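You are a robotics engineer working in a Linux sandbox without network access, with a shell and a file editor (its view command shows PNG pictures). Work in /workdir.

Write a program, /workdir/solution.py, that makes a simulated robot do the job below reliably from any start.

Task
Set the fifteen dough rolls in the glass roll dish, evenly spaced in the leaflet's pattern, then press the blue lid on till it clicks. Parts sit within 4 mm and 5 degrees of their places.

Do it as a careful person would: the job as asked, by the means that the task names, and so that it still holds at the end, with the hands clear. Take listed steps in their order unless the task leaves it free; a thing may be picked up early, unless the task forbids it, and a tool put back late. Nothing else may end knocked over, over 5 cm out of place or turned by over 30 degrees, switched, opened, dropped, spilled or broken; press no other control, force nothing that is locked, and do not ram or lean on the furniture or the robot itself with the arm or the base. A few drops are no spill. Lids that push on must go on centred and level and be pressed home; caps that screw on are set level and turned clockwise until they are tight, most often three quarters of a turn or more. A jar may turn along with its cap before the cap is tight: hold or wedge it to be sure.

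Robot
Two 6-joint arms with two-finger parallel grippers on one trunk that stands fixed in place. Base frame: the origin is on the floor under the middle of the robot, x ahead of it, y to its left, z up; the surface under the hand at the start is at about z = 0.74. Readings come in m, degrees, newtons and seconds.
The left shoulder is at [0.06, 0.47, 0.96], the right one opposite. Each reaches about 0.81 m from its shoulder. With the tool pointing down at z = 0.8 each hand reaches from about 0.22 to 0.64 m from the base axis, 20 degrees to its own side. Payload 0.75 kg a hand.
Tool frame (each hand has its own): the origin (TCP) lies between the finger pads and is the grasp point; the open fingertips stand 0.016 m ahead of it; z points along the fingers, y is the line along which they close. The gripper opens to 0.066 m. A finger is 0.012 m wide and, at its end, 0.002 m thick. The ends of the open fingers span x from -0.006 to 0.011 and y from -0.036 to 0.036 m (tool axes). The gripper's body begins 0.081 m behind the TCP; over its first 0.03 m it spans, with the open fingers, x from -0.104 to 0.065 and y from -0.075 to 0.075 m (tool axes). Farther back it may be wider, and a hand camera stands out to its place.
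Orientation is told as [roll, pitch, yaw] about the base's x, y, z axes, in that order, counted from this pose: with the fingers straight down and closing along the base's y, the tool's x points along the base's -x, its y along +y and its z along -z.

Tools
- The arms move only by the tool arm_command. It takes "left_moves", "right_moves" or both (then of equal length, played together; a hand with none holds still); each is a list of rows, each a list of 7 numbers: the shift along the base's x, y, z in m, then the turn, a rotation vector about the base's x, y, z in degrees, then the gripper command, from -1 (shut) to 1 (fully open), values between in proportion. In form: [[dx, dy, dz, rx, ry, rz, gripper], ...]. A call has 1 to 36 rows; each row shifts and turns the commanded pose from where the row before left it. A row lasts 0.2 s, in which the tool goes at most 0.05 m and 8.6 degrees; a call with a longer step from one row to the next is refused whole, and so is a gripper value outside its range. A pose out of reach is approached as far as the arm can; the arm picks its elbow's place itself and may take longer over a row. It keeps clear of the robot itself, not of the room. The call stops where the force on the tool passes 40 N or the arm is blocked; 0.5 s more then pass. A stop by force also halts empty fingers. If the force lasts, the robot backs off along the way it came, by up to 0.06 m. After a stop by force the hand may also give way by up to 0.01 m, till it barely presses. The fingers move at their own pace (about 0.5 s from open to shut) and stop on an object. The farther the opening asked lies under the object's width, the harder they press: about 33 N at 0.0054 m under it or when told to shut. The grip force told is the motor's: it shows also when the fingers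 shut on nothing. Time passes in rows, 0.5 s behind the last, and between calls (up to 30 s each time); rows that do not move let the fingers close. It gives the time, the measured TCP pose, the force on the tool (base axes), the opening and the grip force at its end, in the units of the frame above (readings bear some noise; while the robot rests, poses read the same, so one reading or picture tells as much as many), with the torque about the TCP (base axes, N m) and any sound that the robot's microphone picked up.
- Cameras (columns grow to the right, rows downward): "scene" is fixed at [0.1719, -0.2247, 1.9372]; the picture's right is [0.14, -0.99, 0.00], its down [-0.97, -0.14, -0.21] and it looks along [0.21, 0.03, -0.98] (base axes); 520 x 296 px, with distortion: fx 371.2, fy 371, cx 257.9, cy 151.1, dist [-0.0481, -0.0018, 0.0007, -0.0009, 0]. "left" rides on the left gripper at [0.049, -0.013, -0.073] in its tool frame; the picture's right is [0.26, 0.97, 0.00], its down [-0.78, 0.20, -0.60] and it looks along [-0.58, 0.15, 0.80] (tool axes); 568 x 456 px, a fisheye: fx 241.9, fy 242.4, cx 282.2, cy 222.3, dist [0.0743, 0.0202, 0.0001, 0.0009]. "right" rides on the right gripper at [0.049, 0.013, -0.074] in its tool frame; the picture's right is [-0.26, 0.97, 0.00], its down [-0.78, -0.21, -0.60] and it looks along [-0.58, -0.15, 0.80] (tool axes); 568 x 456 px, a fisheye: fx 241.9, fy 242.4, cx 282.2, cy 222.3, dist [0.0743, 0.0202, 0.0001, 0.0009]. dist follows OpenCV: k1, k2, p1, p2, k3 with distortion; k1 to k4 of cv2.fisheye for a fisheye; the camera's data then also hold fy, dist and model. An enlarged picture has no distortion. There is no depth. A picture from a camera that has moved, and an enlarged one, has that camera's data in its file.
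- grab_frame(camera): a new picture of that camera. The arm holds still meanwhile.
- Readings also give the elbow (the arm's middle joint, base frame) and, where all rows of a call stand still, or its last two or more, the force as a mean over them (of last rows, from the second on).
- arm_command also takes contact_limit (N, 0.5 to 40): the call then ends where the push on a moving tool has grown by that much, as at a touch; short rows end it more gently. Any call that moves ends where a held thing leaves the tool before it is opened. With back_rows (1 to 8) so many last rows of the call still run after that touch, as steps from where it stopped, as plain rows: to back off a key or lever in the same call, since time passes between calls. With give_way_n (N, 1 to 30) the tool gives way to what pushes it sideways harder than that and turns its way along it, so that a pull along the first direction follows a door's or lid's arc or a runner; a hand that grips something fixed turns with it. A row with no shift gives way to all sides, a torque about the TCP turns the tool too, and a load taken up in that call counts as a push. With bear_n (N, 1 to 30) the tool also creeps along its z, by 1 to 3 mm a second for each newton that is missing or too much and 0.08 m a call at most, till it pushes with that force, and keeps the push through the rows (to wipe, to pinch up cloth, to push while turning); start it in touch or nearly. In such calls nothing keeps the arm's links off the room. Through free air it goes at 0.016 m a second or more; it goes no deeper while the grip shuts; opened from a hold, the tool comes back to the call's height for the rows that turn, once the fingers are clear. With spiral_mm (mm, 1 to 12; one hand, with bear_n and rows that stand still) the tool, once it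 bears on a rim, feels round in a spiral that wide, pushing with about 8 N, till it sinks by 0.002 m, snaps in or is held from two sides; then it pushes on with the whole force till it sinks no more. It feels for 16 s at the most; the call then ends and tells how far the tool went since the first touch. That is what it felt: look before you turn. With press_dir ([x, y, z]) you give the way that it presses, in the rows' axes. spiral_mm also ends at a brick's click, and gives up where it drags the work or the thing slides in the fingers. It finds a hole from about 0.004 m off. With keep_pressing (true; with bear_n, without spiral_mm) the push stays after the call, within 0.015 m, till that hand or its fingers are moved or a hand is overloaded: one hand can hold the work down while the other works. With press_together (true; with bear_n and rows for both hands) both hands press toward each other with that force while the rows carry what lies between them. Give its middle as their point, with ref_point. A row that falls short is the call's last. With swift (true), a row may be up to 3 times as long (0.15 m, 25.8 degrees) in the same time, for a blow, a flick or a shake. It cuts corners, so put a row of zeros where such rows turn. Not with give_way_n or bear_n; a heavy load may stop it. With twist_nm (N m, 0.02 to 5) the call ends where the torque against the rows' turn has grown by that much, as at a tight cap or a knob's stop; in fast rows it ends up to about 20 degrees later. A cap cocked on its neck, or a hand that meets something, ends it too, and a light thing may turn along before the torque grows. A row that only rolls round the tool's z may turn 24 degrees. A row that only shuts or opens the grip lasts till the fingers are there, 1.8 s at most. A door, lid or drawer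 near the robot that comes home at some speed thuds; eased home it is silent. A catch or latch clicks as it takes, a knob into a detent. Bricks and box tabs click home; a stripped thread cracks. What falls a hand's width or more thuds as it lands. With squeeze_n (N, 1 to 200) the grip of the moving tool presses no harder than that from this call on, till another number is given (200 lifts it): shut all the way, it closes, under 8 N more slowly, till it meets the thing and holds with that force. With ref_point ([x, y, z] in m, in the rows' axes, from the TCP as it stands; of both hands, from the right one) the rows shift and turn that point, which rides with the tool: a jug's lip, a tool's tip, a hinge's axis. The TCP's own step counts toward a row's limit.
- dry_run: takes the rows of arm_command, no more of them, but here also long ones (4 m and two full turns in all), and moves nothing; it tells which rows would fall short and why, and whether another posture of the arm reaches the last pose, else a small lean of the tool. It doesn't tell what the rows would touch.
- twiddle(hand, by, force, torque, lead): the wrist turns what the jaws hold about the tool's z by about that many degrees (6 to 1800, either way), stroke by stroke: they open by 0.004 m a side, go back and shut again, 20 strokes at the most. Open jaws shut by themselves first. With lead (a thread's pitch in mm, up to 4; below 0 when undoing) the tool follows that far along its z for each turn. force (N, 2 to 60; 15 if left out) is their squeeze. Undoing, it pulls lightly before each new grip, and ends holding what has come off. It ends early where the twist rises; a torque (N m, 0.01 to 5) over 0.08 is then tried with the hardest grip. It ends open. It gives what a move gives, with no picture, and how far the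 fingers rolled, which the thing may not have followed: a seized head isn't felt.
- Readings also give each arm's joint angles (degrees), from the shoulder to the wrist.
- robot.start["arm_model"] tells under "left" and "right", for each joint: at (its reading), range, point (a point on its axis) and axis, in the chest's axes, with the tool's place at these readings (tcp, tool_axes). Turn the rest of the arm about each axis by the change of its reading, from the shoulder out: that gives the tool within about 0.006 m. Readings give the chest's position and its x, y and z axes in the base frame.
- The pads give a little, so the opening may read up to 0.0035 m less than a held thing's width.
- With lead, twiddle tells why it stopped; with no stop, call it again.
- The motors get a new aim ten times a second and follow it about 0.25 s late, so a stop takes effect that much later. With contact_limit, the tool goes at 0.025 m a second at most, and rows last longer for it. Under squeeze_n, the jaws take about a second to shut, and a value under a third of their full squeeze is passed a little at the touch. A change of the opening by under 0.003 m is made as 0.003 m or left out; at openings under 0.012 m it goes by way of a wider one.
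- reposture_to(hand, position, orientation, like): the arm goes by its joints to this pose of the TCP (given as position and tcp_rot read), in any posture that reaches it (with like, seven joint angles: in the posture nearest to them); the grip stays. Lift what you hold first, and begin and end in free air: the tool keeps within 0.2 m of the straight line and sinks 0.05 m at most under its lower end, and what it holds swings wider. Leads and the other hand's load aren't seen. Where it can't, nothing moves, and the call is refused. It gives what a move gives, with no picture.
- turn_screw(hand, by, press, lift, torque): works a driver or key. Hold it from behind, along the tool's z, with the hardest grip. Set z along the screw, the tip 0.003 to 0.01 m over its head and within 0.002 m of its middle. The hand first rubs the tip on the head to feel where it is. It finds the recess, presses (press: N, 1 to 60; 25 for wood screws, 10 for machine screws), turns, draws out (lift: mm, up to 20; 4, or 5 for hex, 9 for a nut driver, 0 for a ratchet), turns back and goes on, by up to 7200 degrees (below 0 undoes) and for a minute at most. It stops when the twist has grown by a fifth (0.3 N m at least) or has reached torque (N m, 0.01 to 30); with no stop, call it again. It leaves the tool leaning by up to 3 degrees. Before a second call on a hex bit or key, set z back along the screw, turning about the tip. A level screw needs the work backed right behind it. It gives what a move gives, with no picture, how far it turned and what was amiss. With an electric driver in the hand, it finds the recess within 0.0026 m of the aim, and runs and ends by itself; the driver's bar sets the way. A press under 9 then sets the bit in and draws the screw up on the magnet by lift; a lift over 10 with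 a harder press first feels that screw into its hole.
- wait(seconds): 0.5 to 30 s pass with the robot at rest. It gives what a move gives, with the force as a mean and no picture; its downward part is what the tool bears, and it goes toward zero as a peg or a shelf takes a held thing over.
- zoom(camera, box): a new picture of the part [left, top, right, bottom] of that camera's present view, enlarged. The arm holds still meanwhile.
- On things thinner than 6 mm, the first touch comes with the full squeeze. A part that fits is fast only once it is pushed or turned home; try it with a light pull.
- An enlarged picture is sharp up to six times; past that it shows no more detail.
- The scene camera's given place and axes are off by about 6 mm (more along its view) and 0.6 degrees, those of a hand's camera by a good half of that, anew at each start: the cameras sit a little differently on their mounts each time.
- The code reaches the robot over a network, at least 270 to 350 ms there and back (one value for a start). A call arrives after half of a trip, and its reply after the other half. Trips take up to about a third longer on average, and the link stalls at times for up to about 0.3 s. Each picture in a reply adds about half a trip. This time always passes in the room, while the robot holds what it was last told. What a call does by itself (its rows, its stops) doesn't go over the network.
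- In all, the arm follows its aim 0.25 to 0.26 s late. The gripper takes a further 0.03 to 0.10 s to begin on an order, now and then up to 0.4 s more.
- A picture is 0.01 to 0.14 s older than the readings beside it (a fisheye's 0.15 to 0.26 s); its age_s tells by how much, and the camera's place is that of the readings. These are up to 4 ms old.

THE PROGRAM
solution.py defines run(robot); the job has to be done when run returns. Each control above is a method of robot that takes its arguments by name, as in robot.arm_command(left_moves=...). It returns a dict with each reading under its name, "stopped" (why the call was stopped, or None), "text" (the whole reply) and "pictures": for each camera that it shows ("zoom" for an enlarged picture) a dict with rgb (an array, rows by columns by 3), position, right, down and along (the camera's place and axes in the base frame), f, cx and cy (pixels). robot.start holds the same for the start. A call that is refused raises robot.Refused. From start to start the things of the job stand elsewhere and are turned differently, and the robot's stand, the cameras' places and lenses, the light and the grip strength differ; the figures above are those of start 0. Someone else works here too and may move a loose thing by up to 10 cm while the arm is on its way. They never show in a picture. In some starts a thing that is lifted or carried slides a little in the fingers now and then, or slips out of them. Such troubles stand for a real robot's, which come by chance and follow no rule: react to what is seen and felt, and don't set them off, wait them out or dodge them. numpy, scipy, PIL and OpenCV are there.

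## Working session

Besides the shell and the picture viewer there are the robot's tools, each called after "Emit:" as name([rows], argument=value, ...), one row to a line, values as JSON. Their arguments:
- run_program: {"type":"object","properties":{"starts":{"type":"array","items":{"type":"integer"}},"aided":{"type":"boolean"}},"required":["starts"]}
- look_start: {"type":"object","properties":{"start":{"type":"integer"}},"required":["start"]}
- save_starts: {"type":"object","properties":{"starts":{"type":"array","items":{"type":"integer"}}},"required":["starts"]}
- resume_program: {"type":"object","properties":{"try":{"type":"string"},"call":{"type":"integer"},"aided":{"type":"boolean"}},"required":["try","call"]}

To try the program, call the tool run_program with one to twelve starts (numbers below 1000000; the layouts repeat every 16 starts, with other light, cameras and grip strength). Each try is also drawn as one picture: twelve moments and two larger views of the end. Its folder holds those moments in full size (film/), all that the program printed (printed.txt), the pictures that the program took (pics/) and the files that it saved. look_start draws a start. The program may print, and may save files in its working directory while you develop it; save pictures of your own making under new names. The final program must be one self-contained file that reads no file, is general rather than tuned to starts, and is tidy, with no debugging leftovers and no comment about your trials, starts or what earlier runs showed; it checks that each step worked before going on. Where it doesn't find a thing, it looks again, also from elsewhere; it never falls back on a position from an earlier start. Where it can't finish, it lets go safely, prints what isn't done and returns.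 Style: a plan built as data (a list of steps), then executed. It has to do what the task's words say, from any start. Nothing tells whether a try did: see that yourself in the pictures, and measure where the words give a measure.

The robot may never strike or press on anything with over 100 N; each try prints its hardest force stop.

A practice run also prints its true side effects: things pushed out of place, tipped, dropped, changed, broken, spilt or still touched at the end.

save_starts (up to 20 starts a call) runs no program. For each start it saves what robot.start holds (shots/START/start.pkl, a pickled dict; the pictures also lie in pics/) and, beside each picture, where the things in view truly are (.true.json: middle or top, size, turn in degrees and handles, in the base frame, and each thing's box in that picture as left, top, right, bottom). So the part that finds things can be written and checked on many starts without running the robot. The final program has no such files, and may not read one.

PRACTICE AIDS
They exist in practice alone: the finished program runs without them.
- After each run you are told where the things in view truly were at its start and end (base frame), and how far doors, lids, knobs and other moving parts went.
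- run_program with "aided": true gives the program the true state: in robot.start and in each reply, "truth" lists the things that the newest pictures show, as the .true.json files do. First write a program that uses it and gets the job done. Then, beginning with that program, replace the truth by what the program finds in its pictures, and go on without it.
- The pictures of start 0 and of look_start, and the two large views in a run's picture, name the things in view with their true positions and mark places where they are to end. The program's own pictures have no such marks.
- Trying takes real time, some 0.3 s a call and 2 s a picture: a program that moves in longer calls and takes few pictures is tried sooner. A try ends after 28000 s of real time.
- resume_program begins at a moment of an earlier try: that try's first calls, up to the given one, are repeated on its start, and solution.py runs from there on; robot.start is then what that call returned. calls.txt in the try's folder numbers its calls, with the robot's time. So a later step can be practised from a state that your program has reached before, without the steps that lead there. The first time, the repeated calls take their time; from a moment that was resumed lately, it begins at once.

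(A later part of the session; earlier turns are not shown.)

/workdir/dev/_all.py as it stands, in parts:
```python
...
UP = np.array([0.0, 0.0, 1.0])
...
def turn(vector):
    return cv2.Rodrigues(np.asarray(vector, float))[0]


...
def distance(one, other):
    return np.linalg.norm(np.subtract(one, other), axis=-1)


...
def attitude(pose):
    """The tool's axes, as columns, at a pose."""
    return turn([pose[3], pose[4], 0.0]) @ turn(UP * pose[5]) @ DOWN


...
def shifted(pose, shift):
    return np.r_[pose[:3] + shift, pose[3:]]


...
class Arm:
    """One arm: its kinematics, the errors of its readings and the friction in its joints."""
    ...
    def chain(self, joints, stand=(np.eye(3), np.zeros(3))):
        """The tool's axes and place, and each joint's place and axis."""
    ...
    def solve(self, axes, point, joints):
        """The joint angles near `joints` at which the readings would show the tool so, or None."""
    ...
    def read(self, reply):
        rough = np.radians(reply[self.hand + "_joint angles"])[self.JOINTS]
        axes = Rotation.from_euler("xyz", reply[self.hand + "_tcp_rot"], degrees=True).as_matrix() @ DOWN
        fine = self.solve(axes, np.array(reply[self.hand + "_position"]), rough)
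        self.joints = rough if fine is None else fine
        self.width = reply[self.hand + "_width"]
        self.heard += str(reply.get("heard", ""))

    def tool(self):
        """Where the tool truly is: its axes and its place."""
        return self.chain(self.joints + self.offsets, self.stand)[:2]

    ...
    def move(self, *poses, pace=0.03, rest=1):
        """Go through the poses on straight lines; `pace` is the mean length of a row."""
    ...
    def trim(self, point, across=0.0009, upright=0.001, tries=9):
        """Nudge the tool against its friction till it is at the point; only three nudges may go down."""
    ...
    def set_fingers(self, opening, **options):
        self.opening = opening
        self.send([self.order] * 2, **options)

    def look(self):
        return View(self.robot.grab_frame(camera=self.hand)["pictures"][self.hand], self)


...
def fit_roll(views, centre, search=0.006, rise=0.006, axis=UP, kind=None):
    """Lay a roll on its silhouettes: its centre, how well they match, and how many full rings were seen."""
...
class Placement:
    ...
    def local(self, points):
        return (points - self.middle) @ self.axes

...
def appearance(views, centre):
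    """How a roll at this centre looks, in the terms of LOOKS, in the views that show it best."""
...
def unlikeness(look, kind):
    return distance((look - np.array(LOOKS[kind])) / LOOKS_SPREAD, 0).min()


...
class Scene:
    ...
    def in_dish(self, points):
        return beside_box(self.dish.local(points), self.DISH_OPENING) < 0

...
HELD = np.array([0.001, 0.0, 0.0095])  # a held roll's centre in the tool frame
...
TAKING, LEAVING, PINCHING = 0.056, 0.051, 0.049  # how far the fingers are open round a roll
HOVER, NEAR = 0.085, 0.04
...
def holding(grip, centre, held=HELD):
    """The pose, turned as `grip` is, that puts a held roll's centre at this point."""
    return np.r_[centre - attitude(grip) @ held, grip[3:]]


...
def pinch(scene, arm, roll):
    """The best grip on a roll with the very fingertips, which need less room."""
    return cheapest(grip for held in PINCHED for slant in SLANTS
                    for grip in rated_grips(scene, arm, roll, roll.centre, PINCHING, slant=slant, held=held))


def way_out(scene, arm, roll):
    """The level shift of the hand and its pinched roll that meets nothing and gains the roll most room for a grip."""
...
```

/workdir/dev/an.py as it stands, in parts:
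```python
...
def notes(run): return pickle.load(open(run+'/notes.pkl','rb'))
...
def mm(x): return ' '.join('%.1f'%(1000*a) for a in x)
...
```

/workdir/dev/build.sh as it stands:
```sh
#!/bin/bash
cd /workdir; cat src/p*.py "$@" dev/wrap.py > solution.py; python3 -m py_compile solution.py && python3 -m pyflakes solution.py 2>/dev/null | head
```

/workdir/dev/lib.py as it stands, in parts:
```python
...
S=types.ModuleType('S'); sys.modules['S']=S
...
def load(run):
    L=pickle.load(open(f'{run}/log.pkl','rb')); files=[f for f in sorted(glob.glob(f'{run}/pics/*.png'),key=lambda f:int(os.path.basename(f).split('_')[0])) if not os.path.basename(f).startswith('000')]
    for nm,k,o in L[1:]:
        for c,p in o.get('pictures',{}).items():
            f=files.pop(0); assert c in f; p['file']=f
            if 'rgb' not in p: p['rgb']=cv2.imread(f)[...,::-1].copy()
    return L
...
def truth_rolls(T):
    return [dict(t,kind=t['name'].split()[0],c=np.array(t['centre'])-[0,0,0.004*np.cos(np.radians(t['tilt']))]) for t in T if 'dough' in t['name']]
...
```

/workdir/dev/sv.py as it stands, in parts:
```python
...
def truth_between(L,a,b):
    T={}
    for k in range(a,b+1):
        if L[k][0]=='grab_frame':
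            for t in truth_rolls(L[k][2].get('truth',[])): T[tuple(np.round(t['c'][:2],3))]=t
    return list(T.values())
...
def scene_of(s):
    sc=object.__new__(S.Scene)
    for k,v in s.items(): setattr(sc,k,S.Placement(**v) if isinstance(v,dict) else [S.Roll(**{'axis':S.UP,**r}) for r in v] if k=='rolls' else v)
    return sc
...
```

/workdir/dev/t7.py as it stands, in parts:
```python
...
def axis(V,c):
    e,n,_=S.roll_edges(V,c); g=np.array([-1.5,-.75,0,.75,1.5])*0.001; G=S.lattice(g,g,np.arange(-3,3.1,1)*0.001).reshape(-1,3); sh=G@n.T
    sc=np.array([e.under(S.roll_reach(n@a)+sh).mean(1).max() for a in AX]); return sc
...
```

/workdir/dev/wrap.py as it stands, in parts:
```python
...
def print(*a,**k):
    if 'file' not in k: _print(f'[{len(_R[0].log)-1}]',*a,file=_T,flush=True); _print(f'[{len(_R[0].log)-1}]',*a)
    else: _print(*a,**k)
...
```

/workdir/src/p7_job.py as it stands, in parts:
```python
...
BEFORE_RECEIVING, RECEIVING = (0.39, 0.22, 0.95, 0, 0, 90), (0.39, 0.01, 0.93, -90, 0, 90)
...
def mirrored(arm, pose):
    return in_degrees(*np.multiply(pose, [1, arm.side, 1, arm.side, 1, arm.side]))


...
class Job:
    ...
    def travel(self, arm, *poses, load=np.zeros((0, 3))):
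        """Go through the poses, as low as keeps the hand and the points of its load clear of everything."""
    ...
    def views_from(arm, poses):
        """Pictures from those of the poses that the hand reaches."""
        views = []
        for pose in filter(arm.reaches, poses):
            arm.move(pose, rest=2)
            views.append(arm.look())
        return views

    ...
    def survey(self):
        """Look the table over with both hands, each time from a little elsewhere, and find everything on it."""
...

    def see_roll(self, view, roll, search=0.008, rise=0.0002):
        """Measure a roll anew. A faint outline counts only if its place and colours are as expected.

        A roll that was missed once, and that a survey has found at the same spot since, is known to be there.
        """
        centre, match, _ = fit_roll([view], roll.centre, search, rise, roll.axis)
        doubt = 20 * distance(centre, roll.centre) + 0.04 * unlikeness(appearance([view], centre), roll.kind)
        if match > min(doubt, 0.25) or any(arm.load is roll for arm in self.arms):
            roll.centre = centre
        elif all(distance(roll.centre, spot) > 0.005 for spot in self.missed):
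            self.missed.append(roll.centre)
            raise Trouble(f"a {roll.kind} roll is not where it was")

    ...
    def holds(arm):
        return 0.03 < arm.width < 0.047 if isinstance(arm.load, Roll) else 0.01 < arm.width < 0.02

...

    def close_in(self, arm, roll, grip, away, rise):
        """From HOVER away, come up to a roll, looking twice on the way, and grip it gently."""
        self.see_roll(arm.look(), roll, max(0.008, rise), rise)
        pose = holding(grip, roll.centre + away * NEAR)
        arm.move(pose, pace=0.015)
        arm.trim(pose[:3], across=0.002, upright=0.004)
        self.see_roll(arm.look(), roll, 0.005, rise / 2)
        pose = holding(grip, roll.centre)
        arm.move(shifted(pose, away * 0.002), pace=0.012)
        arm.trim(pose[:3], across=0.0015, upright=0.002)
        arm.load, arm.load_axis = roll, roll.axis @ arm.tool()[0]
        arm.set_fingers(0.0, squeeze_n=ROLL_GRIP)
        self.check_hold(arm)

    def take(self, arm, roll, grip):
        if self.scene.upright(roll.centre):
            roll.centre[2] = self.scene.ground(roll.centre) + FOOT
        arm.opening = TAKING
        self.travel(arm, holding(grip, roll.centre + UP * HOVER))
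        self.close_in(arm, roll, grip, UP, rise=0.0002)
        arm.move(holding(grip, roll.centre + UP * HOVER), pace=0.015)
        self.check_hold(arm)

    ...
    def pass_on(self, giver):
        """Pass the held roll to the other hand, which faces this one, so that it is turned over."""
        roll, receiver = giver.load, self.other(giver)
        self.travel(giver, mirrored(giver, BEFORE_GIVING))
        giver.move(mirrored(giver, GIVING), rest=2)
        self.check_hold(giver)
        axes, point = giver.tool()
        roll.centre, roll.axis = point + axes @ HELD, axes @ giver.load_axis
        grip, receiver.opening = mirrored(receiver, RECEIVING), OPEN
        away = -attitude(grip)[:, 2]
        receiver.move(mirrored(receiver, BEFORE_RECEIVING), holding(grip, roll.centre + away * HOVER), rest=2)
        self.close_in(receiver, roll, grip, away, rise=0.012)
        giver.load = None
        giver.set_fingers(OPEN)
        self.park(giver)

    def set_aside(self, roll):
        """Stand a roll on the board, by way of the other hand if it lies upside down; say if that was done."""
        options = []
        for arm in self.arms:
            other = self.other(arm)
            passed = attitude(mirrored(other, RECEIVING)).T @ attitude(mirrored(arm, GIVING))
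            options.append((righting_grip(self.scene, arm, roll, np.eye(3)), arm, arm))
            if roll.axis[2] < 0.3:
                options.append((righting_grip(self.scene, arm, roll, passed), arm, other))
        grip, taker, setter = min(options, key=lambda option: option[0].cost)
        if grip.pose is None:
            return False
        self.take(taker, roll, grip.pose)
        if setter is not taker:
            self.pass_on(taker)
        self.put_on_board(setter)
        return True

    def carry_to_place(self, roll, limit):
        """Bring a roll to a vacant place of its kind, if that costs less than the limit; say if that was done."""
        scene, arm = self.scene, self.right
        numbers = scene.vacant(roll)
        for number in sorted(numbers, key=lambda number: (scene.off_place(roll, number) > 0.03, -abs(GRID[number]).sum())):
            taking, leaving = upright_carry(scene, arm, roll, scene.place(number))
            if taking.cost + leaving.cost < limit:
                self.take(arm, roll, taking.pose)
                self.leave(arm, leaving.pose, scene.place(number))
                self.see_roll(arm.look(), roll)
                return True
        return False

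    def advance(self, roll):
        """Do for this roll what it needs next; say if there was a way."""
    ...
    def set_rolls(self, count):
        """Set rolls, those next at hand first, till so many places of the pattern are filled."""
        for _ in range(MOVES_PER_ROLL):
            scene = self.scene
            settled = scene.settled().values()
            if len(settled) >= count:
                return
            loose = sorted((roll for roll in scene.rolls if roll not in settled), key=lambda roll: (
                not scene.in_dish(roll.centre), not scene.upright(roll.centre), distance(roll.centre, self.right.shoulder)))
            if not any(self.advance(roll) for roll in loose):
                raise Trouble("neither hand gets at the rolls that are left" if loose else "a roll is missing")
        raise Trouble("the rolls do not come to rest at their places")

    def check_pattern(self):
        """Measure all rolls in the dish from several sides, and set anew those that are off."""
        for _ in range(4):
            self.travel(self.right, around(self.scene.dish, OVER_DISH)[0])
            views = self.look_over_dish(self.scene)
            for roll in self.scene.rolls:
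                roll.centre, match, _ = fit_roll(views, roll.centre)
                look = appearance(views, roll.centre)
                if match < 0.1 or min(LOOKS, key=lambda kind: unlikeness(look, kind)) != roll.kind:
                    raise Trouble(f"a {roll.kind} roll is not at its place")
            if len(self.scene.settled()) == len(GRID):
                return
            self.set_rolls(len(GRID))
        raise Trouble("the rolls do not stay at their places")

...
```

```bash
cd /workdir && python3 - <<'EOF'
import re
p='src/p7_job.py'; s=open(p).read()
s=s.replace('''    def see_roll(self, view, roll, search=0.008, rise=0.0002):''','''    def see_roll(self, views, roll, search=0.008, rise=0.0002):''')
s=s.replace('''        centre, match, _ = fit_roll([view], roll.centre, search, rise, roll.axis)
        doubt = 20 * distance(centre, roll.centre) + 0.04 * unlikeness(appearance([view], centre), roll.kind)
''','''        centre, match, _ = fit_roll(views, roll.centre, search, rise, roll.axis, roll.kind)
        doubt = 20 * distance(centre, roll.centre) + 0.04 * unlikeness(appearance(views, centre), roll.kind)
''')
s=s.replace('''    def close_in(self, arm, roll, grip, away, rise):
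        """From HOVER away, come up to a roll, looking twice on the way, and grip it gently."""
        self.see_roll(arm.look(), roll, max(0.008, rise), rise)
        pose = holding(grip, roll.centre + away * NEAR)
        arm.move(pose, pace=0.015)
        arm.trim(pose[:3], across=0.002, upright=0.004)
        self.see_roll(arm.look(), roll, 0.005, rise / 2)
        pose = holding(grip, roll.centre)
''','''    def close_in(self, arm, roll, grip, away, rise=0.0002, held=HELD, other_views=()):
        """From HOVER away, come up to a roll, looking twice on the way, and grip it gently."""
        self.see_roll([arm.look(), *other_views], roll, max(0.008, rise), rise)
        pose = holding(grip, roll.centre + away * NEAR, held)
        arm.move(pose, pace=0.015)
        arm.trim(pose[:3], across=0.002, upright=0.004)
        self.see_roll([arm.look(), *other_views], roll, 0.005, rise / 2)
        pose = holding(grip, roll.centre, held)
''')
s=s.replace("self.close_in(arm, roll, grip, UP, rise=0.0002)","self.close_in(arm, roll, grip, UP)")
s=s.replace('''        receiver.move(mirrored(receiver, BEFORE_RECEIVING), holding(grip, roll.centre + away * HOVER), rest=2)
        self.close_in(receiver, roll, grip, away, rise=0.012)
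''','''        waiting = holding(grip, roll.centre + away * HOVER)
        receiver.move(mirrored(receiver, BEFORE_RECEIVING))
        views = self.views_from(receiver, [shifted(waiting, [x, 0.0, 0.0]) for x in (0.07, -0.07)])
        receiver.move(waiting, rest=2)
        self.close_in(receiver, roll, grip, away, rise=0.012, other_views=views)
''')
s=s.replace("self.see_roll(arm.look(), roll)\n","self.see_roll([arm.look()], roll)\n")
s=s.replace("roll.centre, match, _ = fit_roll(views, roll.centre)","roll.centre, match, _ = fit_roll(views, roll.centre, kind=roll.kind)")
s=s.replace('''    def carry_to_place(self, roll, limit):''','''    def draw_out(self, roll):
        """Draw a roll that leaves no room for a grip into the open with the fingertips; say if that was done."""
        grip, arm = min(((pinch(self.scene, arm, roll), arm) for arm in self.arms), key=lambda option: option[0].cost)
        if grip.pose is None:
            return False
        arm.opening, away = PINCHING, -attitude(grip.pose)[:, 2]
        self.travel(arm, holding(grip.pose, roll.centre + away * HOVER, grip.held))
        self.close_in(arm, roll, grip.pose, away, held=grip.held)
        arm.load, drawn = None, shifted(arm.pose(), way_out(self.scene, arm, roll))
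        arm.move(drawn, pace=0.004, rest=3)
        arm.set_fingers(PINCHING)
        arm.move(shifted(drawn, away * HOVER), pace=0.012)
        self.survey()
        return True

    def carry_to_place(self, roll, limit):''')
s=s.replace('''            if not any(self.advance(roll) for roll in loose):
''','''            if not any(way(roll) for way in (self.advance, self.draw_out) for roll in loose):
''')
open(p,'w').write(s)
EOF
grep -n "see_roll\|close_in" src/p7_job.py; cat dev/sv.py; grep -l . runs/*/calls.txt | head -3; head -5 runs/009_start14/calls.txt; ls runs/009_start14 | head; python3 - <<'EOF'
import pickle
for r in ['003_start0','006_start3','009_start14']:
    try:
        L=pickle.load(open(f'/workdir/runs/{r}/log.pkl','rb')); print(r,len(L),L[0][2]['time_s'],list(L[0][2].keys()))
    except Exception as e: print(r,e)
EOF
```

```text
106:    def see_roll(self, views, roll, search=0.008, rise=0.0002):
153:    def close_in(self, arm, roll, grip, away, rise=0.0002, held=HELD, other_views=()):
155:        self.see_roll([arm.look(), *other_views], roll, max(0.008, rise), rise)
159:        self.see_roll([arm.look(), *other_views], roll, 0.005, rise / 2)
172:        self.close_in(arm, roll, grip, UP)
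222:        self.close_in(receiver, roll, grip, away, rise=0.012, other_views=views)
252:        self.close_in(arm, roll, grip.pose, away, held=grip.held)
269:                self.see_roll([arm.look()], roll)
# compare each survey's rolls with the truth
import sys; sys.path.insert(0,'dev')
from an import *
def truth_between(L,a,b):
    T={}
    for k in range(a,b+1):
        if L[k][0]=='grab_frame':
            for t in truth_rolls(L[k][2].get('truth',[])): T[tuple(np.round(t['c'][:2],3))]=t
    return list(T.values())
def frame_of(T,rolls):
    T=np.array([t['c'] for t in T]); C=np.array([r['centre'] for r in rolls]); A=T[[np.argmin(S.distance(T,c)) for c in C]]; w=1/(1+(S.distance(A,C)/0.015)**4)
    for _ in range(5):
        ma,mc=np.average(A,0,w),np.average(C,0,w); R=Ro.align_vectors(C-mc,A-ma,weights=w)[0].as_matrix(); sh=mc-R@ma; w=1/(1+(np.linalg.norm(A@R.T+sh-C,axis=1)/0.0015)**2)
    return lambda c:R@c+sh
def scene_of(s):
    sc=object.__new__(S.Scene)
    for k,v in s.items(): setattr(sc,k,S.Placement(**v) if isinstance(v,dict) else [S.Roll(**{'axis':S.UP,**r}) for r in v] if k=='rolls' else v)
    return sc
def compare(sc,T):
    f=frame_of(T,[r.__dict__ for r in sc.rolls]); out=[]; errs=[]
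    for t in T:
        r=min(sc.rolls,key=lambda r:S.distance(r.centre,f(t['c']))); e=S.distance(r.centre,f(t['c']))
        if e>0.015: out.append(f"MISSED {t['kind']} {t['c'].round(3)} tilt {t['tilt']}"); continue
        errs.append(e)
        if e>0.003 or (r.kind!=t['kind'] and t['tilt']<45) or sc.upright(r.centre)!=(t['tilt']<10): out.append(f"{t['kind']}->{r.kind} {t['c'].round(3)} tilt {t['tilt']} up {sc.upright(r.centre)} err {mm(r.centre-f(t['c']))}")
    for r in sc.rolls:
        if min(S.distance(r.centre,f(t['c'])) for t in T)>0.015: out.append(f"FALSE {r.kind} {r.centre.round(3)}")
    return out,errs
if __name__=='__main__':
  for run in sys.argv[1:]:
    L=pickle.load(open(run+'/log.pkl','rb')); N=notes(run); good=0
    for n in N:
        if n['name']=='survey':
            if 'trouble' in n: print(run,n['n0'],'!!',n['trouble']); continue
            T=truth_between(L,n['n0'],n['n1']); sc=scene_of(n['scene']); out,errs=compare(sc,T)
            if out: print(run[5:],n['n0'],len(T),len(sc.rolls),'; '.join(out))
            else: good+=1
    print(run,'clean surveys',good)
runs/003_start0/calls.txt
runs/004_start0/calls.txt
runs/004_start14/calls.txt
1 4.3 s arm_command
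2 7.6 s arm_command
3 11.0 s arm_command
4 11.3 s grab_frame
5 14.9 s arm_command
calls.txt
film
film.png
log.pkl
notes.pkl
pics
printed.txt
solution.py
trace.txt
003_start0 63 0.0 ['stopped', 'text', 'time_s', 'left_position', 'left_tcp_rot', 'left_force', 'left_moment', 'left_width', 'left_gripper_force', 'left_joint angles', 'left_elbow', 'right_position', 'right_tcp_rot', 'right_force', 'right_moment', 'right_width', 'right_gripper_force', 'right_joint angles', 'right_elbow', 'chest position', 'chest axes', 'truth', 'pictures', 'arm_model']
006_start3 90 0.0 ['stopped', 'text', 'time_s', 'left_position', 'left_tcp_rot', 'left_force', 'left_moment', 'left_width', 'left_gripper_force', 'left_joint angles', 'left_elbow', 'right_position', 'right_tcp_rot', 'right_force', 'right_moment', 'right_width', 'right_gripper_force', 'right_joint angles', 'right_elbow', 'chest position', 'chest axes', 'truth', 'pictures', 'arm_model']
009_start14 203 0.0 ['stopped', 'text', 'time_s', 'left_position', 'left_tcp_rot', 'left_force', 'left_moment', 'left_width', 'left_gripper_force', 'left_joint angles', 'left_elbow', 'right_position', 'right_tcp_rot', 'right_force', 'right_moment', 'right_width', 'right_gripper_force', 'right_joint angles', 'right_elbow', 'chest position', 'chest axes', 'truth', 'pictures', 'arm_model']
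```

```bash
cd /workdir && python3 - <<'EOF'
p='src/p7_job.py'; s=open(p).read()
s=s.replace('''        for arm in self.arms:
            if arm.load is None:
                continue
            if not self.holds(arm) or''','''        for arm in self.arms:
            if arm.opening > 0:
                continue
            if not self.holds(arm) or''')
open(p,'w').write(s)
EOF
cat dev/an.py | head -60; for r in 82 95; do echo == $r; cat runs/013_start$r/printed.txt | head -30; python3 - <<EOF
import pickle
N=pickle.load(open('runs/013_start$r/notes.pkl','rb'))
print([(n['n0'],n['n1']) for n in N if n['name']=='survey'])
EOF
done
```

```text
import sys; sys.path.insert(0,'dev')
from lib import *
def notes(run): return pickle.load(open(run+'/notes.pkl','rb'))
class Lazy:
    """views by call number, with the calibration valid at their time, made on demand"""
    def __init__(s,run,L,N):
        s.L=L; s.cals=[(n['n0'],n['cal']) for n in N if 'cal' in n and n['name']=='survey']; rb=types.SimpleNamespace(start=L[0][2]); s.arms={h:S.Arm(rb,h) for h in('left','right')}; s.files={}; s.cache={}
        files=[f for f in sorted(glob.glob(f'{run}/pics/*.png'),key=lambda f:int(os.path.basename(f).split('_')[0])) if not os.path.basename(f).startswith('000')]
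        for n,(nm,k,o) in enumerate(L):
            for c in (o.get('pictures',{}) if n else []): s.files[n,c]=files.pop(0)
    def arm(s,h,n):
        import copy
        a=copy.copy(s.arms[h]); m=n
        while 'left_position' not in s.L[m][2]: m-=1
        a.read(s.L[m][2]); a.offsets,a.mount,a.stand=[c for n0,c in s.cals if n0<n][-1][h]; return a
    def between(s,a,b): return [s[n] for n in range(a+1,b+1) if s.L[n][0]=='grab_frame']
    def __getitem__(s,n):
        if n not in s.cache:
            if len(s.cache)>60: s.cache.clear()
            c=s.L[n][1]['camera']; p=dict(s.L[n][2]['pictures'][c]); p['rgb']=cv2.imread(s.files[n,c])[...,::-1].copy(); v=s.cache[n]=S.View(p,s.arm(c,n)); v.n=n; v.truth=s.L[n][2].get('truth')
        return s.cache[n]
def views(run):
    L=pickle.load(open(run+'/log.pkl','rb')); N=notes(run); V=Lazy(run,L,N); return L,N,V.arms,V
def truth_at(L,n):
    while 'truth' not in L[n][2]: n-=1
    return L[n][2]['truth']
def mm(x): return ' '.join('%.1f'%(1000*a) for a in x)
if __name__=='__main__':
    run=sys.argv[1]; L=pickle.load(open(run+'/log.pkl','rb')); N=notes(run); a,b=(int(sys.argv[2]),int(sys.argv[3])) if len(sys.argv)>3 else (0,1e9)
    for n in N:
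        if not a<=n['n0']<=b: continue
        k=n['name']; s=f"{n['n0']}-{n['n1']} {k} "
        if k=='trim': s='      '+s+n['hand'][0]+' err '+mm(n['tool'][1]-n['args'][0])
        elif k=='see_roll': s='    '+s+n['args'][1]['kind']+' moved '+mm(n['after'][1]['centre']-n['args'][1]['centre'])
        elif k=='see_held': s='    '+s+mm(n.get('out',[]))
        elif k=='see_dish': s='    '+s+mm(n['dish']['middle'])+' %.2f'%np.degrees(np.arctan2(n['dish']['axes'][1,0],n['dish']['axes'][0,0]))
        elif k=='take': s='  '+s+f"{n['args'][0]} {n['args'][1]['kind']} {n['args'][1]['centre'].round(3)} {np.degrees(n['args'][2][3:]).round()}"
        elif k=='leave': s='  '+s+f"{n['args'][0]} {np.degrees(n['args'][1][3:]).round()} -> {n['args'][2].round(3)}"
        if '-s' in sys.argv and s.startswith('   ') and 'trouble' not in n: continue
        print(s,'!! '+n['trouble'] if 'trouble' in n else '')
== 82
[82] Trouble in step 'set roll 2': INJECTED drop of Roll at [ 0.312 -0.233  0.855] row 21/28.
[426] Trouble in step 'set roll 12': INJECTED drop of Roll at [ 0.4   -0.466  0.913] row 17/18.
[721] Trouble in step 'set roll 15': neither hand gets at the rolls that are left.
[773] Trouble in step 'set roll 15': neither hand gets at the rolls that are left.
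[825] Trouble in step 'set roll 15': neither hand gets at the rolls that are left.
[877] Trouble in step 'set roll 15': neither hand gets at the rolls that are left.
[929] Trouble in step 'set roll 15': neither hand gets at the rolls that are left.
[981] Trouble in step 'set roll 15': neither hand gets at the rolls that are left.
[1033] Trouble in step 'set roll 15': neither hand gets at the rolls that are left.
[1085] Trouble in step 'set roll 15': neither hand gets at the rolls that are left.
[1137] Trouble in step 'set roll 15': neither hand gets at the rolls that are left.
[1189] Trouble in step 'set roll 15': neither hand gets at the rolls that are left.
[1241] Trouble in step 'set roll 15': neither hand gets at the rolls that are left.
[1293] Trouble in step 'set roll 15': neither hand gets at the rolls that are left.
[1345] Trouble in step 'set roll 15': neither hand gets at the rolls that are left.
[1346] Not done: set roll 15, check the pattern, take the lid, lay the lid on the dish, press the lid home, check the lid, clear the hands
calls 1347 cpu 223s
[(0, 53), (83, 135), (152, 204), (427, 479), (540, 592), (721, 773), (773, 825), (825, 877), (877, 929), (929, 981), (981, 1033), (1033, 1085), (1085, 1137), (1137, 1189), (1189, 1241), (1241, 1293), (1293, 1345)]
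== 95
[140] Trouble in step 'set roll 4': INJECTED drop of Roll at [0.316 0.105 0.852] row 3/24.
[310] Trouble in step 'set roll 7': INJECTED drop of Roll at [0.317 0.212 0.828] row 3/8.
[718] Trouble in step 'set roll 15': neither hand gets at the rolls that are left.
[770] Trouble in step 'set roll 15': neither hand gets at the rolls that are left.
[822] Trouble in step 'set roll 15': neither hand gets at the rolls that are left.
[874] Trouble in step 'set roll 15': neither hand gets at the rolls that are left.
[926] Trouble in step 'set roll 15': neither hand gets at the rolls that are left.
[978] Trouble in step 'set roll 15': neither hand gets at the rolls that are left.
[1030] Trouble in step 'set roll 15': neither hand gets at the rolls that are left.
[1082] Trouble in step 'set roll 15': neither hand gets at the rolls that are left.
[1134] Trouble in step 'set roll 15': neither hand gets at the rolls that are left.
[1186] Trouble in step 'set roll 15': neither hand gets at the rolls that are left.
[1238] Trouble in step 'set roll 15': neither hand gets at the rolls that are left.
[1290] Trouble in step 'set roll 15': neither hand gets at the rolls that are left.
[1342] Trouble in step 'set roll 15': neither hand gets at the rolls that are left.
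[1343] Not done: set roll 15, check the pattern, take the lid, lay the lid on the dish, press the lid home, check the lid, clear the hands
calls 1344 cpu 231s
[(0, 53), (141, 193), (311, 363), (718, 770), (770, 822), (822, 874), (874, 926), (926, 978), (978, 1030), (1030, 1082), (1082, 1134), (1134, 1186), (1186, 1238), (1238, 1290), (1290, 1342)]
```

```bash
cd /workdir && cat > dev/mkres.py <<'EOF'
# write dev/res.py: restores the commanded joints when a try is resumed.  args: RUN CALL RUN CALL ...
import sys; sys.path.insert(0,'dev')
from an import *
table={}
for run,call in zip(sys.argv[1::2],sys.argv[2::2]):
    call=int(call); L=pickle.load(open(run+'/log.pkl','rb')); rb=types.SimpleNamespace(start=L[0][2]); out={}
    for h in 'left','right':
        a=S.Arm(rb,h); axes,p=a.chain(a.order)[:2]
        for name,k,o in L[1:call+1]:
            for row in k.get(h+'_moves',[]): p=p+row[:3]; axes=S.turn(np.radians(row[3:6]))@axes
        a.read(L[call][2] if 'left_position' in L[call][2] else L[call-1][2]); order=a.solve(axes,p,a.joints); out[h]=order.tolist(); print(run,h,np.degrees(order-a.joints).round(2))
    table[round(L[call][2]['right_position'][0],2),round(L[call][2]['right_position'][1],2),int(L[call][2]['time_s'])]=out
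open('dev/res.py','w').write(f'''
_ORDERS={table!r}
_init=Arm.__init__
def _resumed(self,robot,hand):
    _init(self,robot,hand)
    if robot.start['time_s']>0:
        self.order=np.array(min(_ORDERS.items(),key=lambda kv:abs(kv[0][2]-robot.start['time_s']))[1][hand])
        self.lag_up,self.lag_down=(self.order-self.joints+sign*self.STICKING/2 for sign in (1,-1))
Arm.__init__=_resumed
''')
EOF
timeout 300 python3 dev/mkres.py runs/013_start82 721 runs/013_start95 718; cat dev/res.py | head -3; dev/build.sh dev/res.py; sed -n '719,723p' runs/013_start82/calls.txt;  sed -n '716,720p' runs/013_start95/calls.txt; cat dev/lib.py | head -20
```

```text
runs/013_start82 left [-0.39 -0.3   0.53 -0.27 -0.8   0.14]
runs/013_start82 right [-0.05 -1.66 -1.02  0.1   0.77 -0.1 ]
719 1656.8 s arm_command
720 1659.1 s arm_command
721 1659.5 s grab_frame
722 1665.0 s arm_command
723 1668.7 s arm_command
716 1587.6 s arm_command
717 1589.8 s arm_command
718 1590.1 s grab_frame
719 1596.9 s arm_command
720 1600.5 s arm_command
import glob,pickle,sys,types,os
import numpy as np,cv2
np.set_printoptions(precision=4,suppress=True,linewidth=200)
S=types.ModuleType('S'); sys.modules['S']=S
exec(compile(''.join(open(f).read() for f in sorted(glob.glob('/workdir/src/p*.py'))),'/workdir/dev/_all.py','exec'),S.__dict__)
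open('/workdir/dev/_all.py','w').write(''.join(open(f).read() for f in sorted(glob.glob('/workdir/src/p*.py'))))
def load(run):
    L=pickle.load(open(f'{run}/log.pkl','rb')); files=[f for f in sorted(glob.glob(f'{run}/pics/*.png'),key=lambda f:int(os.path.basename(f).split('_')[0])) if not os.path.basename(f).startswith('000')]
    for nm,k,o in L[1:]:
        for c,p in o.get('pictures',{}).items():
            f=files.pop(0); assert c in f; p['file']=f
            if 'rgb' not in p: p['rgb']=cv2.imread(f)[...,::-1].copy()
    return L
def replay(L):
    rb=types.SimpleNamespace(start=L[0][2]); arms={h:S.Arm(rb,h) for h in('left','right')}; V=[]
    for n,(nm,k,o) in enumerate(L):
        if 'left_position' in o:
            for a in arms.values(): a.read(o)
        for c,p in o.get('pictures',{}).items():
            if c in arms and n: v=S.View(p,arms[c]); v.tag=nm; v.file=p['file']; v.n=n; v.truth=o.get('truth'); V.append(v)Traceback (most recent call last):
  File "/workdir/dev/mkres.py", line 12, in <module>
    table[round(L[call][2]['right_position'][0],2),round(L[call][2]['right_position'][1],2),int(L[call][2]['time_s'])]=out
                ~~~~~~~~~~^^^^^^^^^^^^^^^^^^
KeyError: 'right_position'
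cat: dev/res.py: No such file or directory
cat: dev/res.py: No such file or directory
```

```bash
cd /workdir && timeout 300 python3 dev/mkres.py runs/013_start82 722 runs/013_start95 719; cat dev/res.py | head -3; dev/build.sh dev/res.py
```

```text
runs/013_start82 left [-0.39 -0.3   0.53 -0.27 -0.8   0.14]
runs/013_start82 right [-0.29 -1.16 -1.16  0.07  0.61  0.13]
runs/013_start95 left [ 0.57  0.08 -0.88 -0.31  0.32  0.75]
runs/013_start95 right [ 0.43 -1.3  -0.18 -0.28  0.02  0.72]

_ORDERS={(0.32, -0.49, 1665): {'left': [-0.1408842136649679, -0.3115483578758241, 2.087675524802199, 0.04391877198388764, 1.3676157942312073, -0.1292634768218498], 'right': [-0.12346429272704036, -0.3360996819653284, 2.0738800369306802, 0.03777806221100407, 1.3678922948618322, -0.10395131909639807]}, (0.32, -0.5, 1596): {'left': [-0.1087809932982659, -0.3034180280711064, 2.0680046082432044, -0.035799281037421256, 1.354813481296856, -0.1224053562114664], 'right': [-0.09406915025384173, -0.32832137463839706, 2.084399986505199, -0.022355136958475106, 1.3542990694836574, -0.06167215732355083]}}
_init=Arm.__init__
```

Emit:
resume_program(try="013_start82", call=722, aided=true)

```text
start 82: the program ran to its end; ended at 2144 s after 203 calls; force stops 0; side effects: none; picture: runs/014_start82/film.png
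truly, at the start (base frame, m): glass roll dish middle [0.366, -0.363, 0.767], turned -92.0 degrees; rye dough roll middle [0.616, 0.071, 0.758], turned 149.0 degrees; white dough roll middle [0.245, -0.082, 0.77], turned -40.0 degrees; poppy seed dough roll middle [0.616, -0.086, 0.758], turned 139.0 degrees; white dough roll middle [0.388, -0.012, 0.77], turned 81.0 degrees; rye dough roll middle [0.245, 0.064, 0.77], turned 110.0 degrees; white dough roll middle [0.583, -0.336, 0.758], turned -2.0 degrees; poppy seed dough roll middle [0.546, -0.161, 0.758], turned -80.0 degrees; rye dough roll middle [0.568, -0.236, 0.758], turned -41.0 degrees; poppy seed dough roll middle [0.541, -0.083, 0.77], turned -109.0 degrees; white dough roll middle [0.241, -0.007, 0.77], turned 0.0 degrees; rye dough roll middle [0.312, -0.084, 0.77], turned 50.0 degrees; white dough roll middle [0.463, 0.163, 0.758], turned 161.0 degrees; poppy seed dough roll middle [0.309, 0.155, 0.758], turned -47.0 degrees; white dough roll middle [0.425, -0.094, 0.77], turned -169.0 degrees; rye dough roll middle [0.494, -0.011, 0.77], turned 176.0 degrees
truly, at the end (base frame, m): roll dish lid middle [0.366, -0.363, 0.811], turned 88.0 degrees
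[203] Done: the fifteen rolls are in the pattern and the lid has clicked.
calls 204 cpu 29s
```

```bash
cd /workdir; timeout 100 python3 dev/an.py runs/014_start82 | head -60; timeout 100 python3 dev/score.py runs/014_start82
```

```text
0-51 survey  
51-51 carry_to_place  
51-51 set_aside  
51-51 carry_to_place  
52-59 close_in  
    53-53 see_roll rye moved -0.0 -0.4 0.0 
      54-54 trim r err 0.7 -0.8 -2.5 
    55-55 see_roll rye moved -0.2 -0.1 0.0 
      56-58 trim r err -0.7 -0.4 0.1 
62-114 survey  
114-131 carry_to_place  
  114-121 take right rye [ 0.424 -0.475  0.757] [-14.  -2. -81.] 
115-120 close_in  
    116-116 see_roll rye moved 0.0 -0.0 0.0 
      117-117 trim r err 0.6 -0.0 1.4 
    118-118 see_roll rye moved -0.3 0.0 0.0 
      119-119 trim r err -0.1 -0.2 1.3 
  121-130 leave right [-11.  -9. -52.] -> [ 0.43  -0.481  0.758] 
    123-123 see_held 1.3 0.0 8.1 
    123-123 see_dish 368.5 -363.2 793.7 88.56 
      124-124 trim r err -0.6 -0.6 -0.0 
      125-126 trim r err -0.4 -0.2 -0.5 
    127-127 see_held 1.1 0.0 8.0 
      127-127 trim r err -0.2 -0.3 -0.4 
    131-131 see_roll rye moved 0.4 0.3 -0.0 
131-148 carry_to_place  
  131-138 take right white [ 0.43  -0.421  0.759] [ 4. -6. 38.] 
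132-137 close_in  
    133-133 see_roll white moved 0.3 -0.4 0.0 
      134-134 trim r err -0.2 -0.3 -0.2 
    135-135 see_roll white moved -0.3 0.1 0.0 
      136-136 trim r err 0.6 0.5 0.4 
  138-147 leave right [ 4. -6. 37.] -> [ 0.431 -0.423  0.758] 
    140-140 see_held 1.9 -0.0 8.3 
    140-140 see_dish 368.5 -363.2 793.7 88.56 
      141-141 trim r err -0.2 0.1 1.1 
      142-143 trim r err -0.7 -0.3 0.1 
    144-144 see_held 1.2 -0.0 8.7 
      144-144 trim r err -0.1 0.2 -0.2 
    148-148 see_roll white moved 0.4 0.3 0.0 
148-157 check_pattern  
157-173 take_lid  
      160-163 trim r err -0.0 0.2 -0.1 
      165-170 trim r err 0.7 -0.1 1.0 
172-173 see_held_lid  
173-190 set_lid  
179-180 see_held_lid  
      181-184 trim r err 0.2 0.7 0.9 
      185-186 trim r err -0.0 -0.5 -0.5 
188-189 see_held_lid  
189-189 check_seat  
190-192 press_lid  
192-202 check_lid  
202-202 check_seat  
014_start82 n 15 ok 15 err max 2.4 rms 1.4 mean [ 0.2 -0.3] | calls 204 surveys 2 takes 2 redo 2 dishlooks 0 pass 0 | seat ['2.3 1.7 2.0 t0.6', '-0.2 1.0 -0.9 t0.4']
```

Emit:
resume_program(try="013_start95", call=719, aided=true)

```text
start 95: the program ran to its end; ended at 3901 s after 930 calls; force stops 0; side effects: none; picture: runs/015_start95/film.png
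truly, at the start (base frame, m): glass roll dish middle [0.373, -0.203, 0.767], turned -92.0 degrees; rye dough roll middle [0.415, 0.3, 0.758], turned -121.0 degrees; white dough roll middle [0.245, 0.068, 0.77], turned -40.0 degrees; poppy seed dough roll middle [0.558, -0.146, 0.758], turned -106.0 degrees; white dough roll middle [0.386, 0.217, 0.77], turned 60.0 degrees; rye dough roll middle [0.245, 0.214, 0.77], turned 110.0 degrees; white dough roll middle [0.608, 0.093, 0.758], turned 139.0 degrees; poppy seed dough roll middle [0.316, 0.137, 0.77], turned -150.0 degrees; rye dough roll middle [0.561, 0.161, 0.77], turned 95.0 degrees; poppy seed dough roll middle [0.585, -0.036, 0.758], turned -89.0 degrees; white dough roll middle [0.283, 0.297, 0.758], turned -50.0 degrees; rye dough roll middle [0.312, 0.066, 0.77], turned 50.0 degrees; white dough roll middle [0.587, 0.264, 0.758], turned 38.0 degrees; poppy seed dough roll middle [0.312, 0.212, 0.77], turned 150.0 degrees; white dough roll middle [0.49, 0.159, 0.77], turned -67.0 degrees; rye dough roll middle [0.475, 0.086, 0.77], turned -171.0 degrees
truly, at the end (base frame, m): roll dish lid middle [0.374, -0.207, 0.811], turned 89.0 degrees
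[51] Trouble in step 'set roll 15': neither hand gets at the rolls that are left.
[431] Trouble in step 'set roll 15': the left hand has lost its hold.
[629] Trouble in step 'set roll 15': a poppy roll is not where it was.
[930] Done: the fifteen rolls are in the pattern and the lid has clicked.
calls 931 cpu 180s
```

```bash
cd /workdir; timeout 100 python3 dev/an.py runs/015_start95 | grep -v "trim" | head -120; timeout 100 python3 dev/score.py runs/015_start95; cat runs/015_start95/trace.txt | head -20
```

```text
0-51 survey  
51-51 carry_to_place  
51-51 set_aside  
51-51 carry_to_place  
51-51 put_down  
51-51 uncover_dish  
51-103 survey  
103-103 carry_to_place  
103-103 set_aside  
103-103 carry_to_place  
105-115 close_in  
    106-106 see_roll poppy moved 0.7 -0.8 0.0 
    108-108 see_roll poppy moved 0.4 -0.1 0.0 
118-170 survey  
170-170 carry_to_place  
170-170 set_aside  
170-170 carry_to_place  
172-179 close_in  
    173-173 see_roll poppy moved 1.0 -1.1 0.0 
    176-176 see_roll poppy moved -0.1 1.1 0.0 
182-234 survey  
234-234 carry_to_place  
234-234 set_aside  
234-234 carry_to_place  
236-241 close_in  
    237-237 see_roll poppy moved 0.3 -0.1 0.0 
    239-239 see_roll poppy moved 0.4 0.5 -0.0 
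244-296 survey  
296-296 carry_to_place  
296-296 set_aside  
296-296 carry_to_place  
298-304 close_in  
    299-299 see_roll poppy moved 0.3 -0.2 0.0 
    301-301 see_roll poppy moved 0.1 0.8 -0.0 
307-359 survey  
359-359 carry_to_place  
359-359 set_aside  
359-359 carry_to_place  
361-367 close_in  
    362-362 see_roll poppy moved 0.7 -0.1 0.0 
    364-364 see_roll poppy moved 0.0 0.2 -0.0 
370-422 survey  
422-422 carry_to_place  
422-422 set_aside  
422-422 carry_to_place  
424-431 close_in  !! the left hand has lost its hold
    425-425 see_roll poppy moved 0.2 0.5 -0.0 
    427-427 see_roll poppy moved 0.0 0.4 -0.0 
431-432 put_down  
432-432 uncover_dish  
432-484 survey  
484-484 carry_to_place  
484-484 set_aside  
484-484 carry_to_place  
486-493 close_in  
    487-487 see_roll poppy moved 0.5 0.1 0.0 
    490-490 see_roll poppy moved 0.4 -0.1 0.0 
496-548 survey  
548-548 carry_to_place  
548-548 set_aside  
548-548 carry_to_place  
550-555 close_in  
    551-551 see_roll poppy moved 0.2 0.5 -0.0 
    553-553 see_roll poppy moved -0.1 -0.3 -0.0 
558-610 survey  
610-610 carry_to_place  
610-626 set_aside  
  610-618 take left poppy [0.385 0.001 0.755] [-22. -11. -95.] 
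612-617 close_in  
    613-613 see_roll poppy moved -2.5 5.2 -0.0 
    615-615 see_roll poppy moved 0.2 2.8 -0.0 
618-626 put_on_board  
  618-626 leave left [-14.  -2. -82.] -> [0.275 0.066 0.766] 
    620-620 see_held 2.6 0.0 8.7 
626-629 carry_to_place  !! a poppy roll is not where it was
  626-629 take right poppy [0.275 0.066 0.766] [ 6. -3. 68.] !! a poppy roll is not where it was
628-629 close_in  !! a poppy roll is not where it was
    629-629 see_roll poppy moved 0.0 0.0 0.0 !! a poppy roll is not where it was
629-629 put_down  
629-629 uncover_dish  
629-681 survey  
681-717 set_aside  
  681-692 take left poppy [0.315 0.008 0.762] [  2. -13. -81.] 
683-691 close_in  
    684-684 see_roll poppy moved 0.8 -0.7 0.0 
    686-686 see_roll poppy moved 0.3 0.6 -0.0 
692-706 pass_on  
696-704 close_in  
    697-697 see_roll poppy moved 1.4 5.4 -1.5 
    701-701 see_roll poppy moved 0.5 0.6 -1.2 
706-717 put_on_board  
  707-717 leave right [ 17.  13. -52.] -> [0.275 0.065 0.766] 
    709-709 see_held 1.7 0.0 7.6 
717-769 survey  
769-786 set_aside  
  769-778 take right poppy [0.279 0.066 0.775] [ 21. -13.  28.] 
770-777 close_in  
    771-771 see_roll poppy moved -0.2 1.2 -0.0 
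    775-775 see_roll poppy moved 0.0 0.2 -0.0 
778-786 put_on_board  
  778-786 leave right [ 27.   9. -72.] -> [0.275 0.065 0.766] 
    780-780 see_held 2.4 -0.0 10.1 
786-838 survey  
838-865 carry_to_place  
  838-850 take right poppy [0.271 0.06  0.764] [ 0.  0. 58.] 
839-849 close_in  
    840-840 see_roll poppy moved -0.6 0.7 -0.0 
    844-844 see_roll poppy moved 0.0 0.1 -0.0 
  850-864 leave right [ 0.  0. 43.] -> [ 0.373 -0.264  0.758] 
    852-852 see_held 1.7 -0.0 9.3 
    852-852 see_dish 374.3 -206.2 793.9 88.38 
    858-858 see_held 0.5 0.0 8.8 
    865-865 see_roll poppy moved -0.2 2.1 -0.0 
865-874 check_pattern  
874-887 take_lid  
886-887 see_held_lid  
887-917 set_lid  
893-894 see_held_lid  
915-916 see_held_lid  
916-916 check_seat  
015_start95 n 15 ok 15 err max 2.4 rms 1.4 mean [-1.  -0.7] | calls 931 surveys 13 takes 5 redo 0 dishlooks 0 pass 1 | seat ['0.7 -0.1 2.5 t0.6', '-0.2 1.0 -1.0 t0.1']
[51] Trouble in step 'set roll 15': neither hand gets at the rolls that are left.
[431] Trouble in step 'set roll 15': the left hand has lost its hold.
[629] Trouble in step 'set roll 15': a poppy roll is not where it was.
   [call 919] ['heard: snap']
[930] Done: the fifteen rolls are in the pattern and the lid has clicked.
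```

```bash
cd /workdir && cat > dev/tg.py <<'EOF'
import sys; sys.path.insert(0,'dev')
from sv import *
run=sys.argv[1]; L,N,arms,V=views(run)
for n in N:
    if n['name']=='survey' and 'scene' in n:
        sc=scene_of(n['scene']); T=truth_between(L,n['n0'],n['n1'])
        for r in sc.rolls:
            if not sc.in_dish(r.centre):
                t=min(T,key=lambda t:S.distance(t['c'],r.centre)); print(n['n0'],'survey',r.centre,'local',mm(sc.dish.local(r.centre)),'axis',r.axis.round(2),'true',t['c'].round(3),t['tilt'],'dish',sc.dish.middle)
    if n['name']=='close_in':
        h=n['args'][0]; k=n['n1']; a=V.arm(h,k); b=V.arm(h,k+1)
        print('   ',k,h,'grip',np.degrees(n['args'][2][3:]).round(),n['kw'][:1] if n['kw'] and n['kw'][0][0]=='held' else '','w',[L[j][2].get(h+'_width') for j in (k,k+1,k+2)],'drag',mm(b.tool()[1]-a.tool()[1]))
EOF
timeout 200 python3 dev/tg.py runs/015_start95
```

```text
0 survey [ 0.3786 -0.017   0.7514] local 185.5 -0.0 -42.8 axis [0. 0. 1.] true [ 0.378 -0.017  0.754] 0 dish [ 0.3733 -0.2023  0.7949]
51 survey [ 0.379  -0.0171  0.7514] local 185.1 -0.2 -42.4 axis [0. 0. 1.] true [ 0.378 -0.017  0.754] 0 dish [ 0.3738 -0.202   0.7943]
    115 left grip [-28.  -2. -87.] [['held', array([-0.004,  0.   ,  0.021])]] w [0.0403, 0.0389, 0.049] drag -1.8 9.2 -3.9
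118 survey [ 0.3719 -0.0124  0.7516] local 193.4 6.8 -42.4 axis [0. 0. 1.] true [ 0.371 -0.012  0.754] 0 dish [ 0.3737 -0.2058  0.7943]
    179 left grip [-36.  11. -87.] [['held', array([-0.004,  0.   ,  0.021])]] w [0.0376, 0.0376, 0.0486] drag 2.4 12.8 -2.9
182 survey [0.3757 0.0001 0.7554] local 205.8 2.8 -38.5 axis [0. 0. 1.] true [ 0.376 -0.002  0.754] 0 dish [ 0.3735 -0.2055  0.7949]
    241 left grip [-28.   3. -96.] [['held', array([-0.004,  0.   ,  0.021])]] w [0.0362, 0.0363, 0.0492] drag 0.1 -0.2 0.0
244 survey [ 0.3757 -0.0001  0.7552] local 205.7 3.0 -39.4 axis [0. 0. 1.] true [ 0.375 -0.002  0.754] 0 dish [ 0.3737 -0.2056  0.7957]
    304 left grip [-28.   3. -96.] [['held', array([-0.004,  0.   ,  0.021])]] w [0.0377, 0.0378, 0.0488] drag 0.1 -0.1 0.0
307 survey [0.3762 0.0003 0.7547] local 205.9 2.7 -39.2 axis [0. 0. 1.] true [ 0.376 -0.002  0.754] 0 dish [ 0.3741 -0.2056  0.7944]
    367 left grip [-28.   3. -96.] [['held', array([-0.004,  0.   ,  0.021])]] w [0.0369, 0.0369, 0.049] drag 0.2 -0.1 0.0
370 survey [0.3747 0.     0.756 ] local 206.1 4.2 -38.4 axis [0. 0. 1.] true [ 0.375 -0.002  0.754] 0 dish [ 0.3737 -0.206   0.7951]
    431 left grip [-28.   3. -96.] [['held', array([-0.004,  0.   ,  0.021])]] w [0.0298, 0.0557, 0.0557] drag 0.4 0.4 0.6
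432 survey [ 0.376  -0.0084  0.7543] local 197.4 3.1 -39.7 axis [0. 0. 1.] true [ 0.375 -0.01   0.754] 0 dish [ 0.3744 -0.2058  0.7943]
    493 left grip [-36.  11. -87.] [['held', array([-0.004,  0.   ,  0.021])]] w [0.0357, 0.0348, 0.0488] drag 3.9 11.4 -1.4
496 survey [ 0.3803 -0.0038  0.7542] local 202.3 -1.2 -40.6 axis [0. 0. 1.] true [ 0.38  -0.006  0.754] 0 dish [ 0.3738 -0.2059  0.7952]
    555 left grip [-35.   4. -96.] [['held', array([-0.004,  0.   ,  0.021])]] w [0.0381, 0.0363, 0.0493] drag 5.8 4.6 -0.5
558 survey [0.3851 0.001  0.7554] local 207.2 -6.4 -38.9 axis [0. 0. 1.] true [ 0.385 -0.001  0.754] 0 dish [ 0.3736 -0.2057  0.7956]
    617 left grip [-22. -11. -95.]  w [0.0377, 0.0376, 0.0376] drag -1.2 2.9 78.9
    629 right grip [ 6. -3. 68.]  w [None, 0.0548, 0.0548] drag 57.4 -561.7 149.7
629 survey [0.3154 0.0081 0.7622] local 212.9 65.1 -31.7 axis [-0.25  0.81 -0.53] true [0.314 0.011 0.762] 121 dish [ 0.3741 -0.2065  0.7946]
    691 left grip [  2. -13. -81.]  w [0.0398, 0.0396, 0.0396] drag 0.6 -1.8 89.5
    704 right grip [ 90.   0. -90.]  w [0.039, 0.0343, 0.0342] drag 0.0 -0.1 -0.1
717 survey [0.2792 0.0659 0.7746] local 269.3 103.1 -19.3 axis [-0.75 -0.46  0.47] true [0.275 0.064 0.774] 62 dish [ 0.3746 -0.2063  0.7947]
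    777 right grip [ 21. -13.  28.]  w [0.038, 0.0382, 0.0382] drag -0.4 -1.5 79.5
786 survey [0.2711 0.0595 0.7645] local 262.7 110.7 -29.2 axis [0. 0. 1.] true [0.271 0.059 0.766] 0 dish [ 0.3743 -0.2062  0.7939]
    849 right grip [ 0.  0. 58.]  w [0.0398, 0.0398, 0.0398] drag 0.5 2.9 80.9
```

```bash
cd /workdir && cat dev/ov.py dev/tp.py
```

```text
import sys; sys.path.insert(0,'dev')
from an import *
def overlay(v,N):
    im=v.rgb.copy(); im[v.clear==0]=(im[v.clear==0]*0.75).astype(np.uint8)
    d=[n for n in N if 'dish' in n and n['n1']<=v.n]
    if d:
        P=S.Placement(**d[-1]['dish'])
        for p in v.project(P.world(S.DISH.points[::2])): cv2.circle(im,tuple(p.round().astype(int).tolist()),1,(0,255,255),-1)
    for n in N:
        cs=[]
        if n['n0']==v.n and n['name']=='see_roll': cs=[(n['args'][1]['centre'],(255,0,0)),(n['after'][1]['centre'],(0,255,0))]
        if n['n0']==v.n and n['name']=='see_held' and 'out' in n: cs=[(v.tool_point+v.tool_axes@n['out'],(0,255,0))]
        for c,col in cs:
            r,s=S.facing(v,c,24); t=S.RADIUS/S.distance(c,v.position)
            for p in v.project(c+S.RADIUS*(r*np.sqrt(1-t*t)-t*s)): cv2.circle(im,tuple(p.round().astype(int).tolist()),1,col,-1)
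    cv2.putText(im,str(v.n),(5,20),0,0.7,(255,255,0),2); return im
if __name__=='__main__':
    L,N,arms,V=views(sys.argv[1]); show('a',tile([overlay(V[int(n)],N) for n in sys.argv[2:]],3))
# see_roll events against the truth: was the roll really there, and what did the program say
import sys; sys.path.insert(0,'dev')
from sv import *
for run in sys.argv[1:]:
    L=pickle.load(open(run+'/log.pkl','rb')); N=notes(run); f=None; k=0; prev=None
    for n in N:
        if n['name']=='survey' and 'trouble' not in n: T0=truth_between(L,n['n0'],n['n1']); f=frame_of(T0,n['scene']['rolls'])
        if n['name'] in('take','pass_on'): k=0; ph=n['name']
        if n['name']=='leave': ph='leave'
        if n['name']!='see_roll' or ph=='pass_on': continue
        k+=1; c=n['args'][1]['centre']; T=truth_rolls(L[n['n0']][2].get('truth',[]))
        d=[(S.distance(f(t['c'])[:2],c[:2]),t) for t in T if t['kind']==n['args'][1]['kind']]; dm=min([x[0] for x in d]+[9])
        if 'trouble' in n or .012<dm: 
            if dm==9 and 'trouble' not in n and not T: tag='(no truth)'
            else: tag=''
            print(run[5:],n['n0'],ph,k,n['args'][1]['kind'],c.round(3),'nearest true %.0f mm'%(1000*dm),'SAID GONE' if 'trouble' in n else 'accepted',tag)
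```

```bash
cd /workdir && timeout 200 python3 dev/ov.py runs/015_start95 613 615 620 629 697 701; python3 - <<'EOF'
import sys; sys.path.insert(0,'dev')
from sv import *
L=pickle.load(open('runs/015_start95/log.pkl','rb'))
for k in 613,615,620,629:
    print(k,[(t['kind'],t['c'].round(3),t['tilt']) for t in truth_rolls(L[k][2]['truth']) if t['c'][1]>-0.05])
EOF
```

```text
613 [('poppy', array([ 0.385, -0.001,  0.754]), 0)]
615 [('poppy', array([ 0.385, -0.001,  0.754]), 0)]
620 [('poppy', array([0.276, 0.055, 0.843]), 90)]
629 [('poppy', array([0.314, 0.011, 0.762]), 121)]
```

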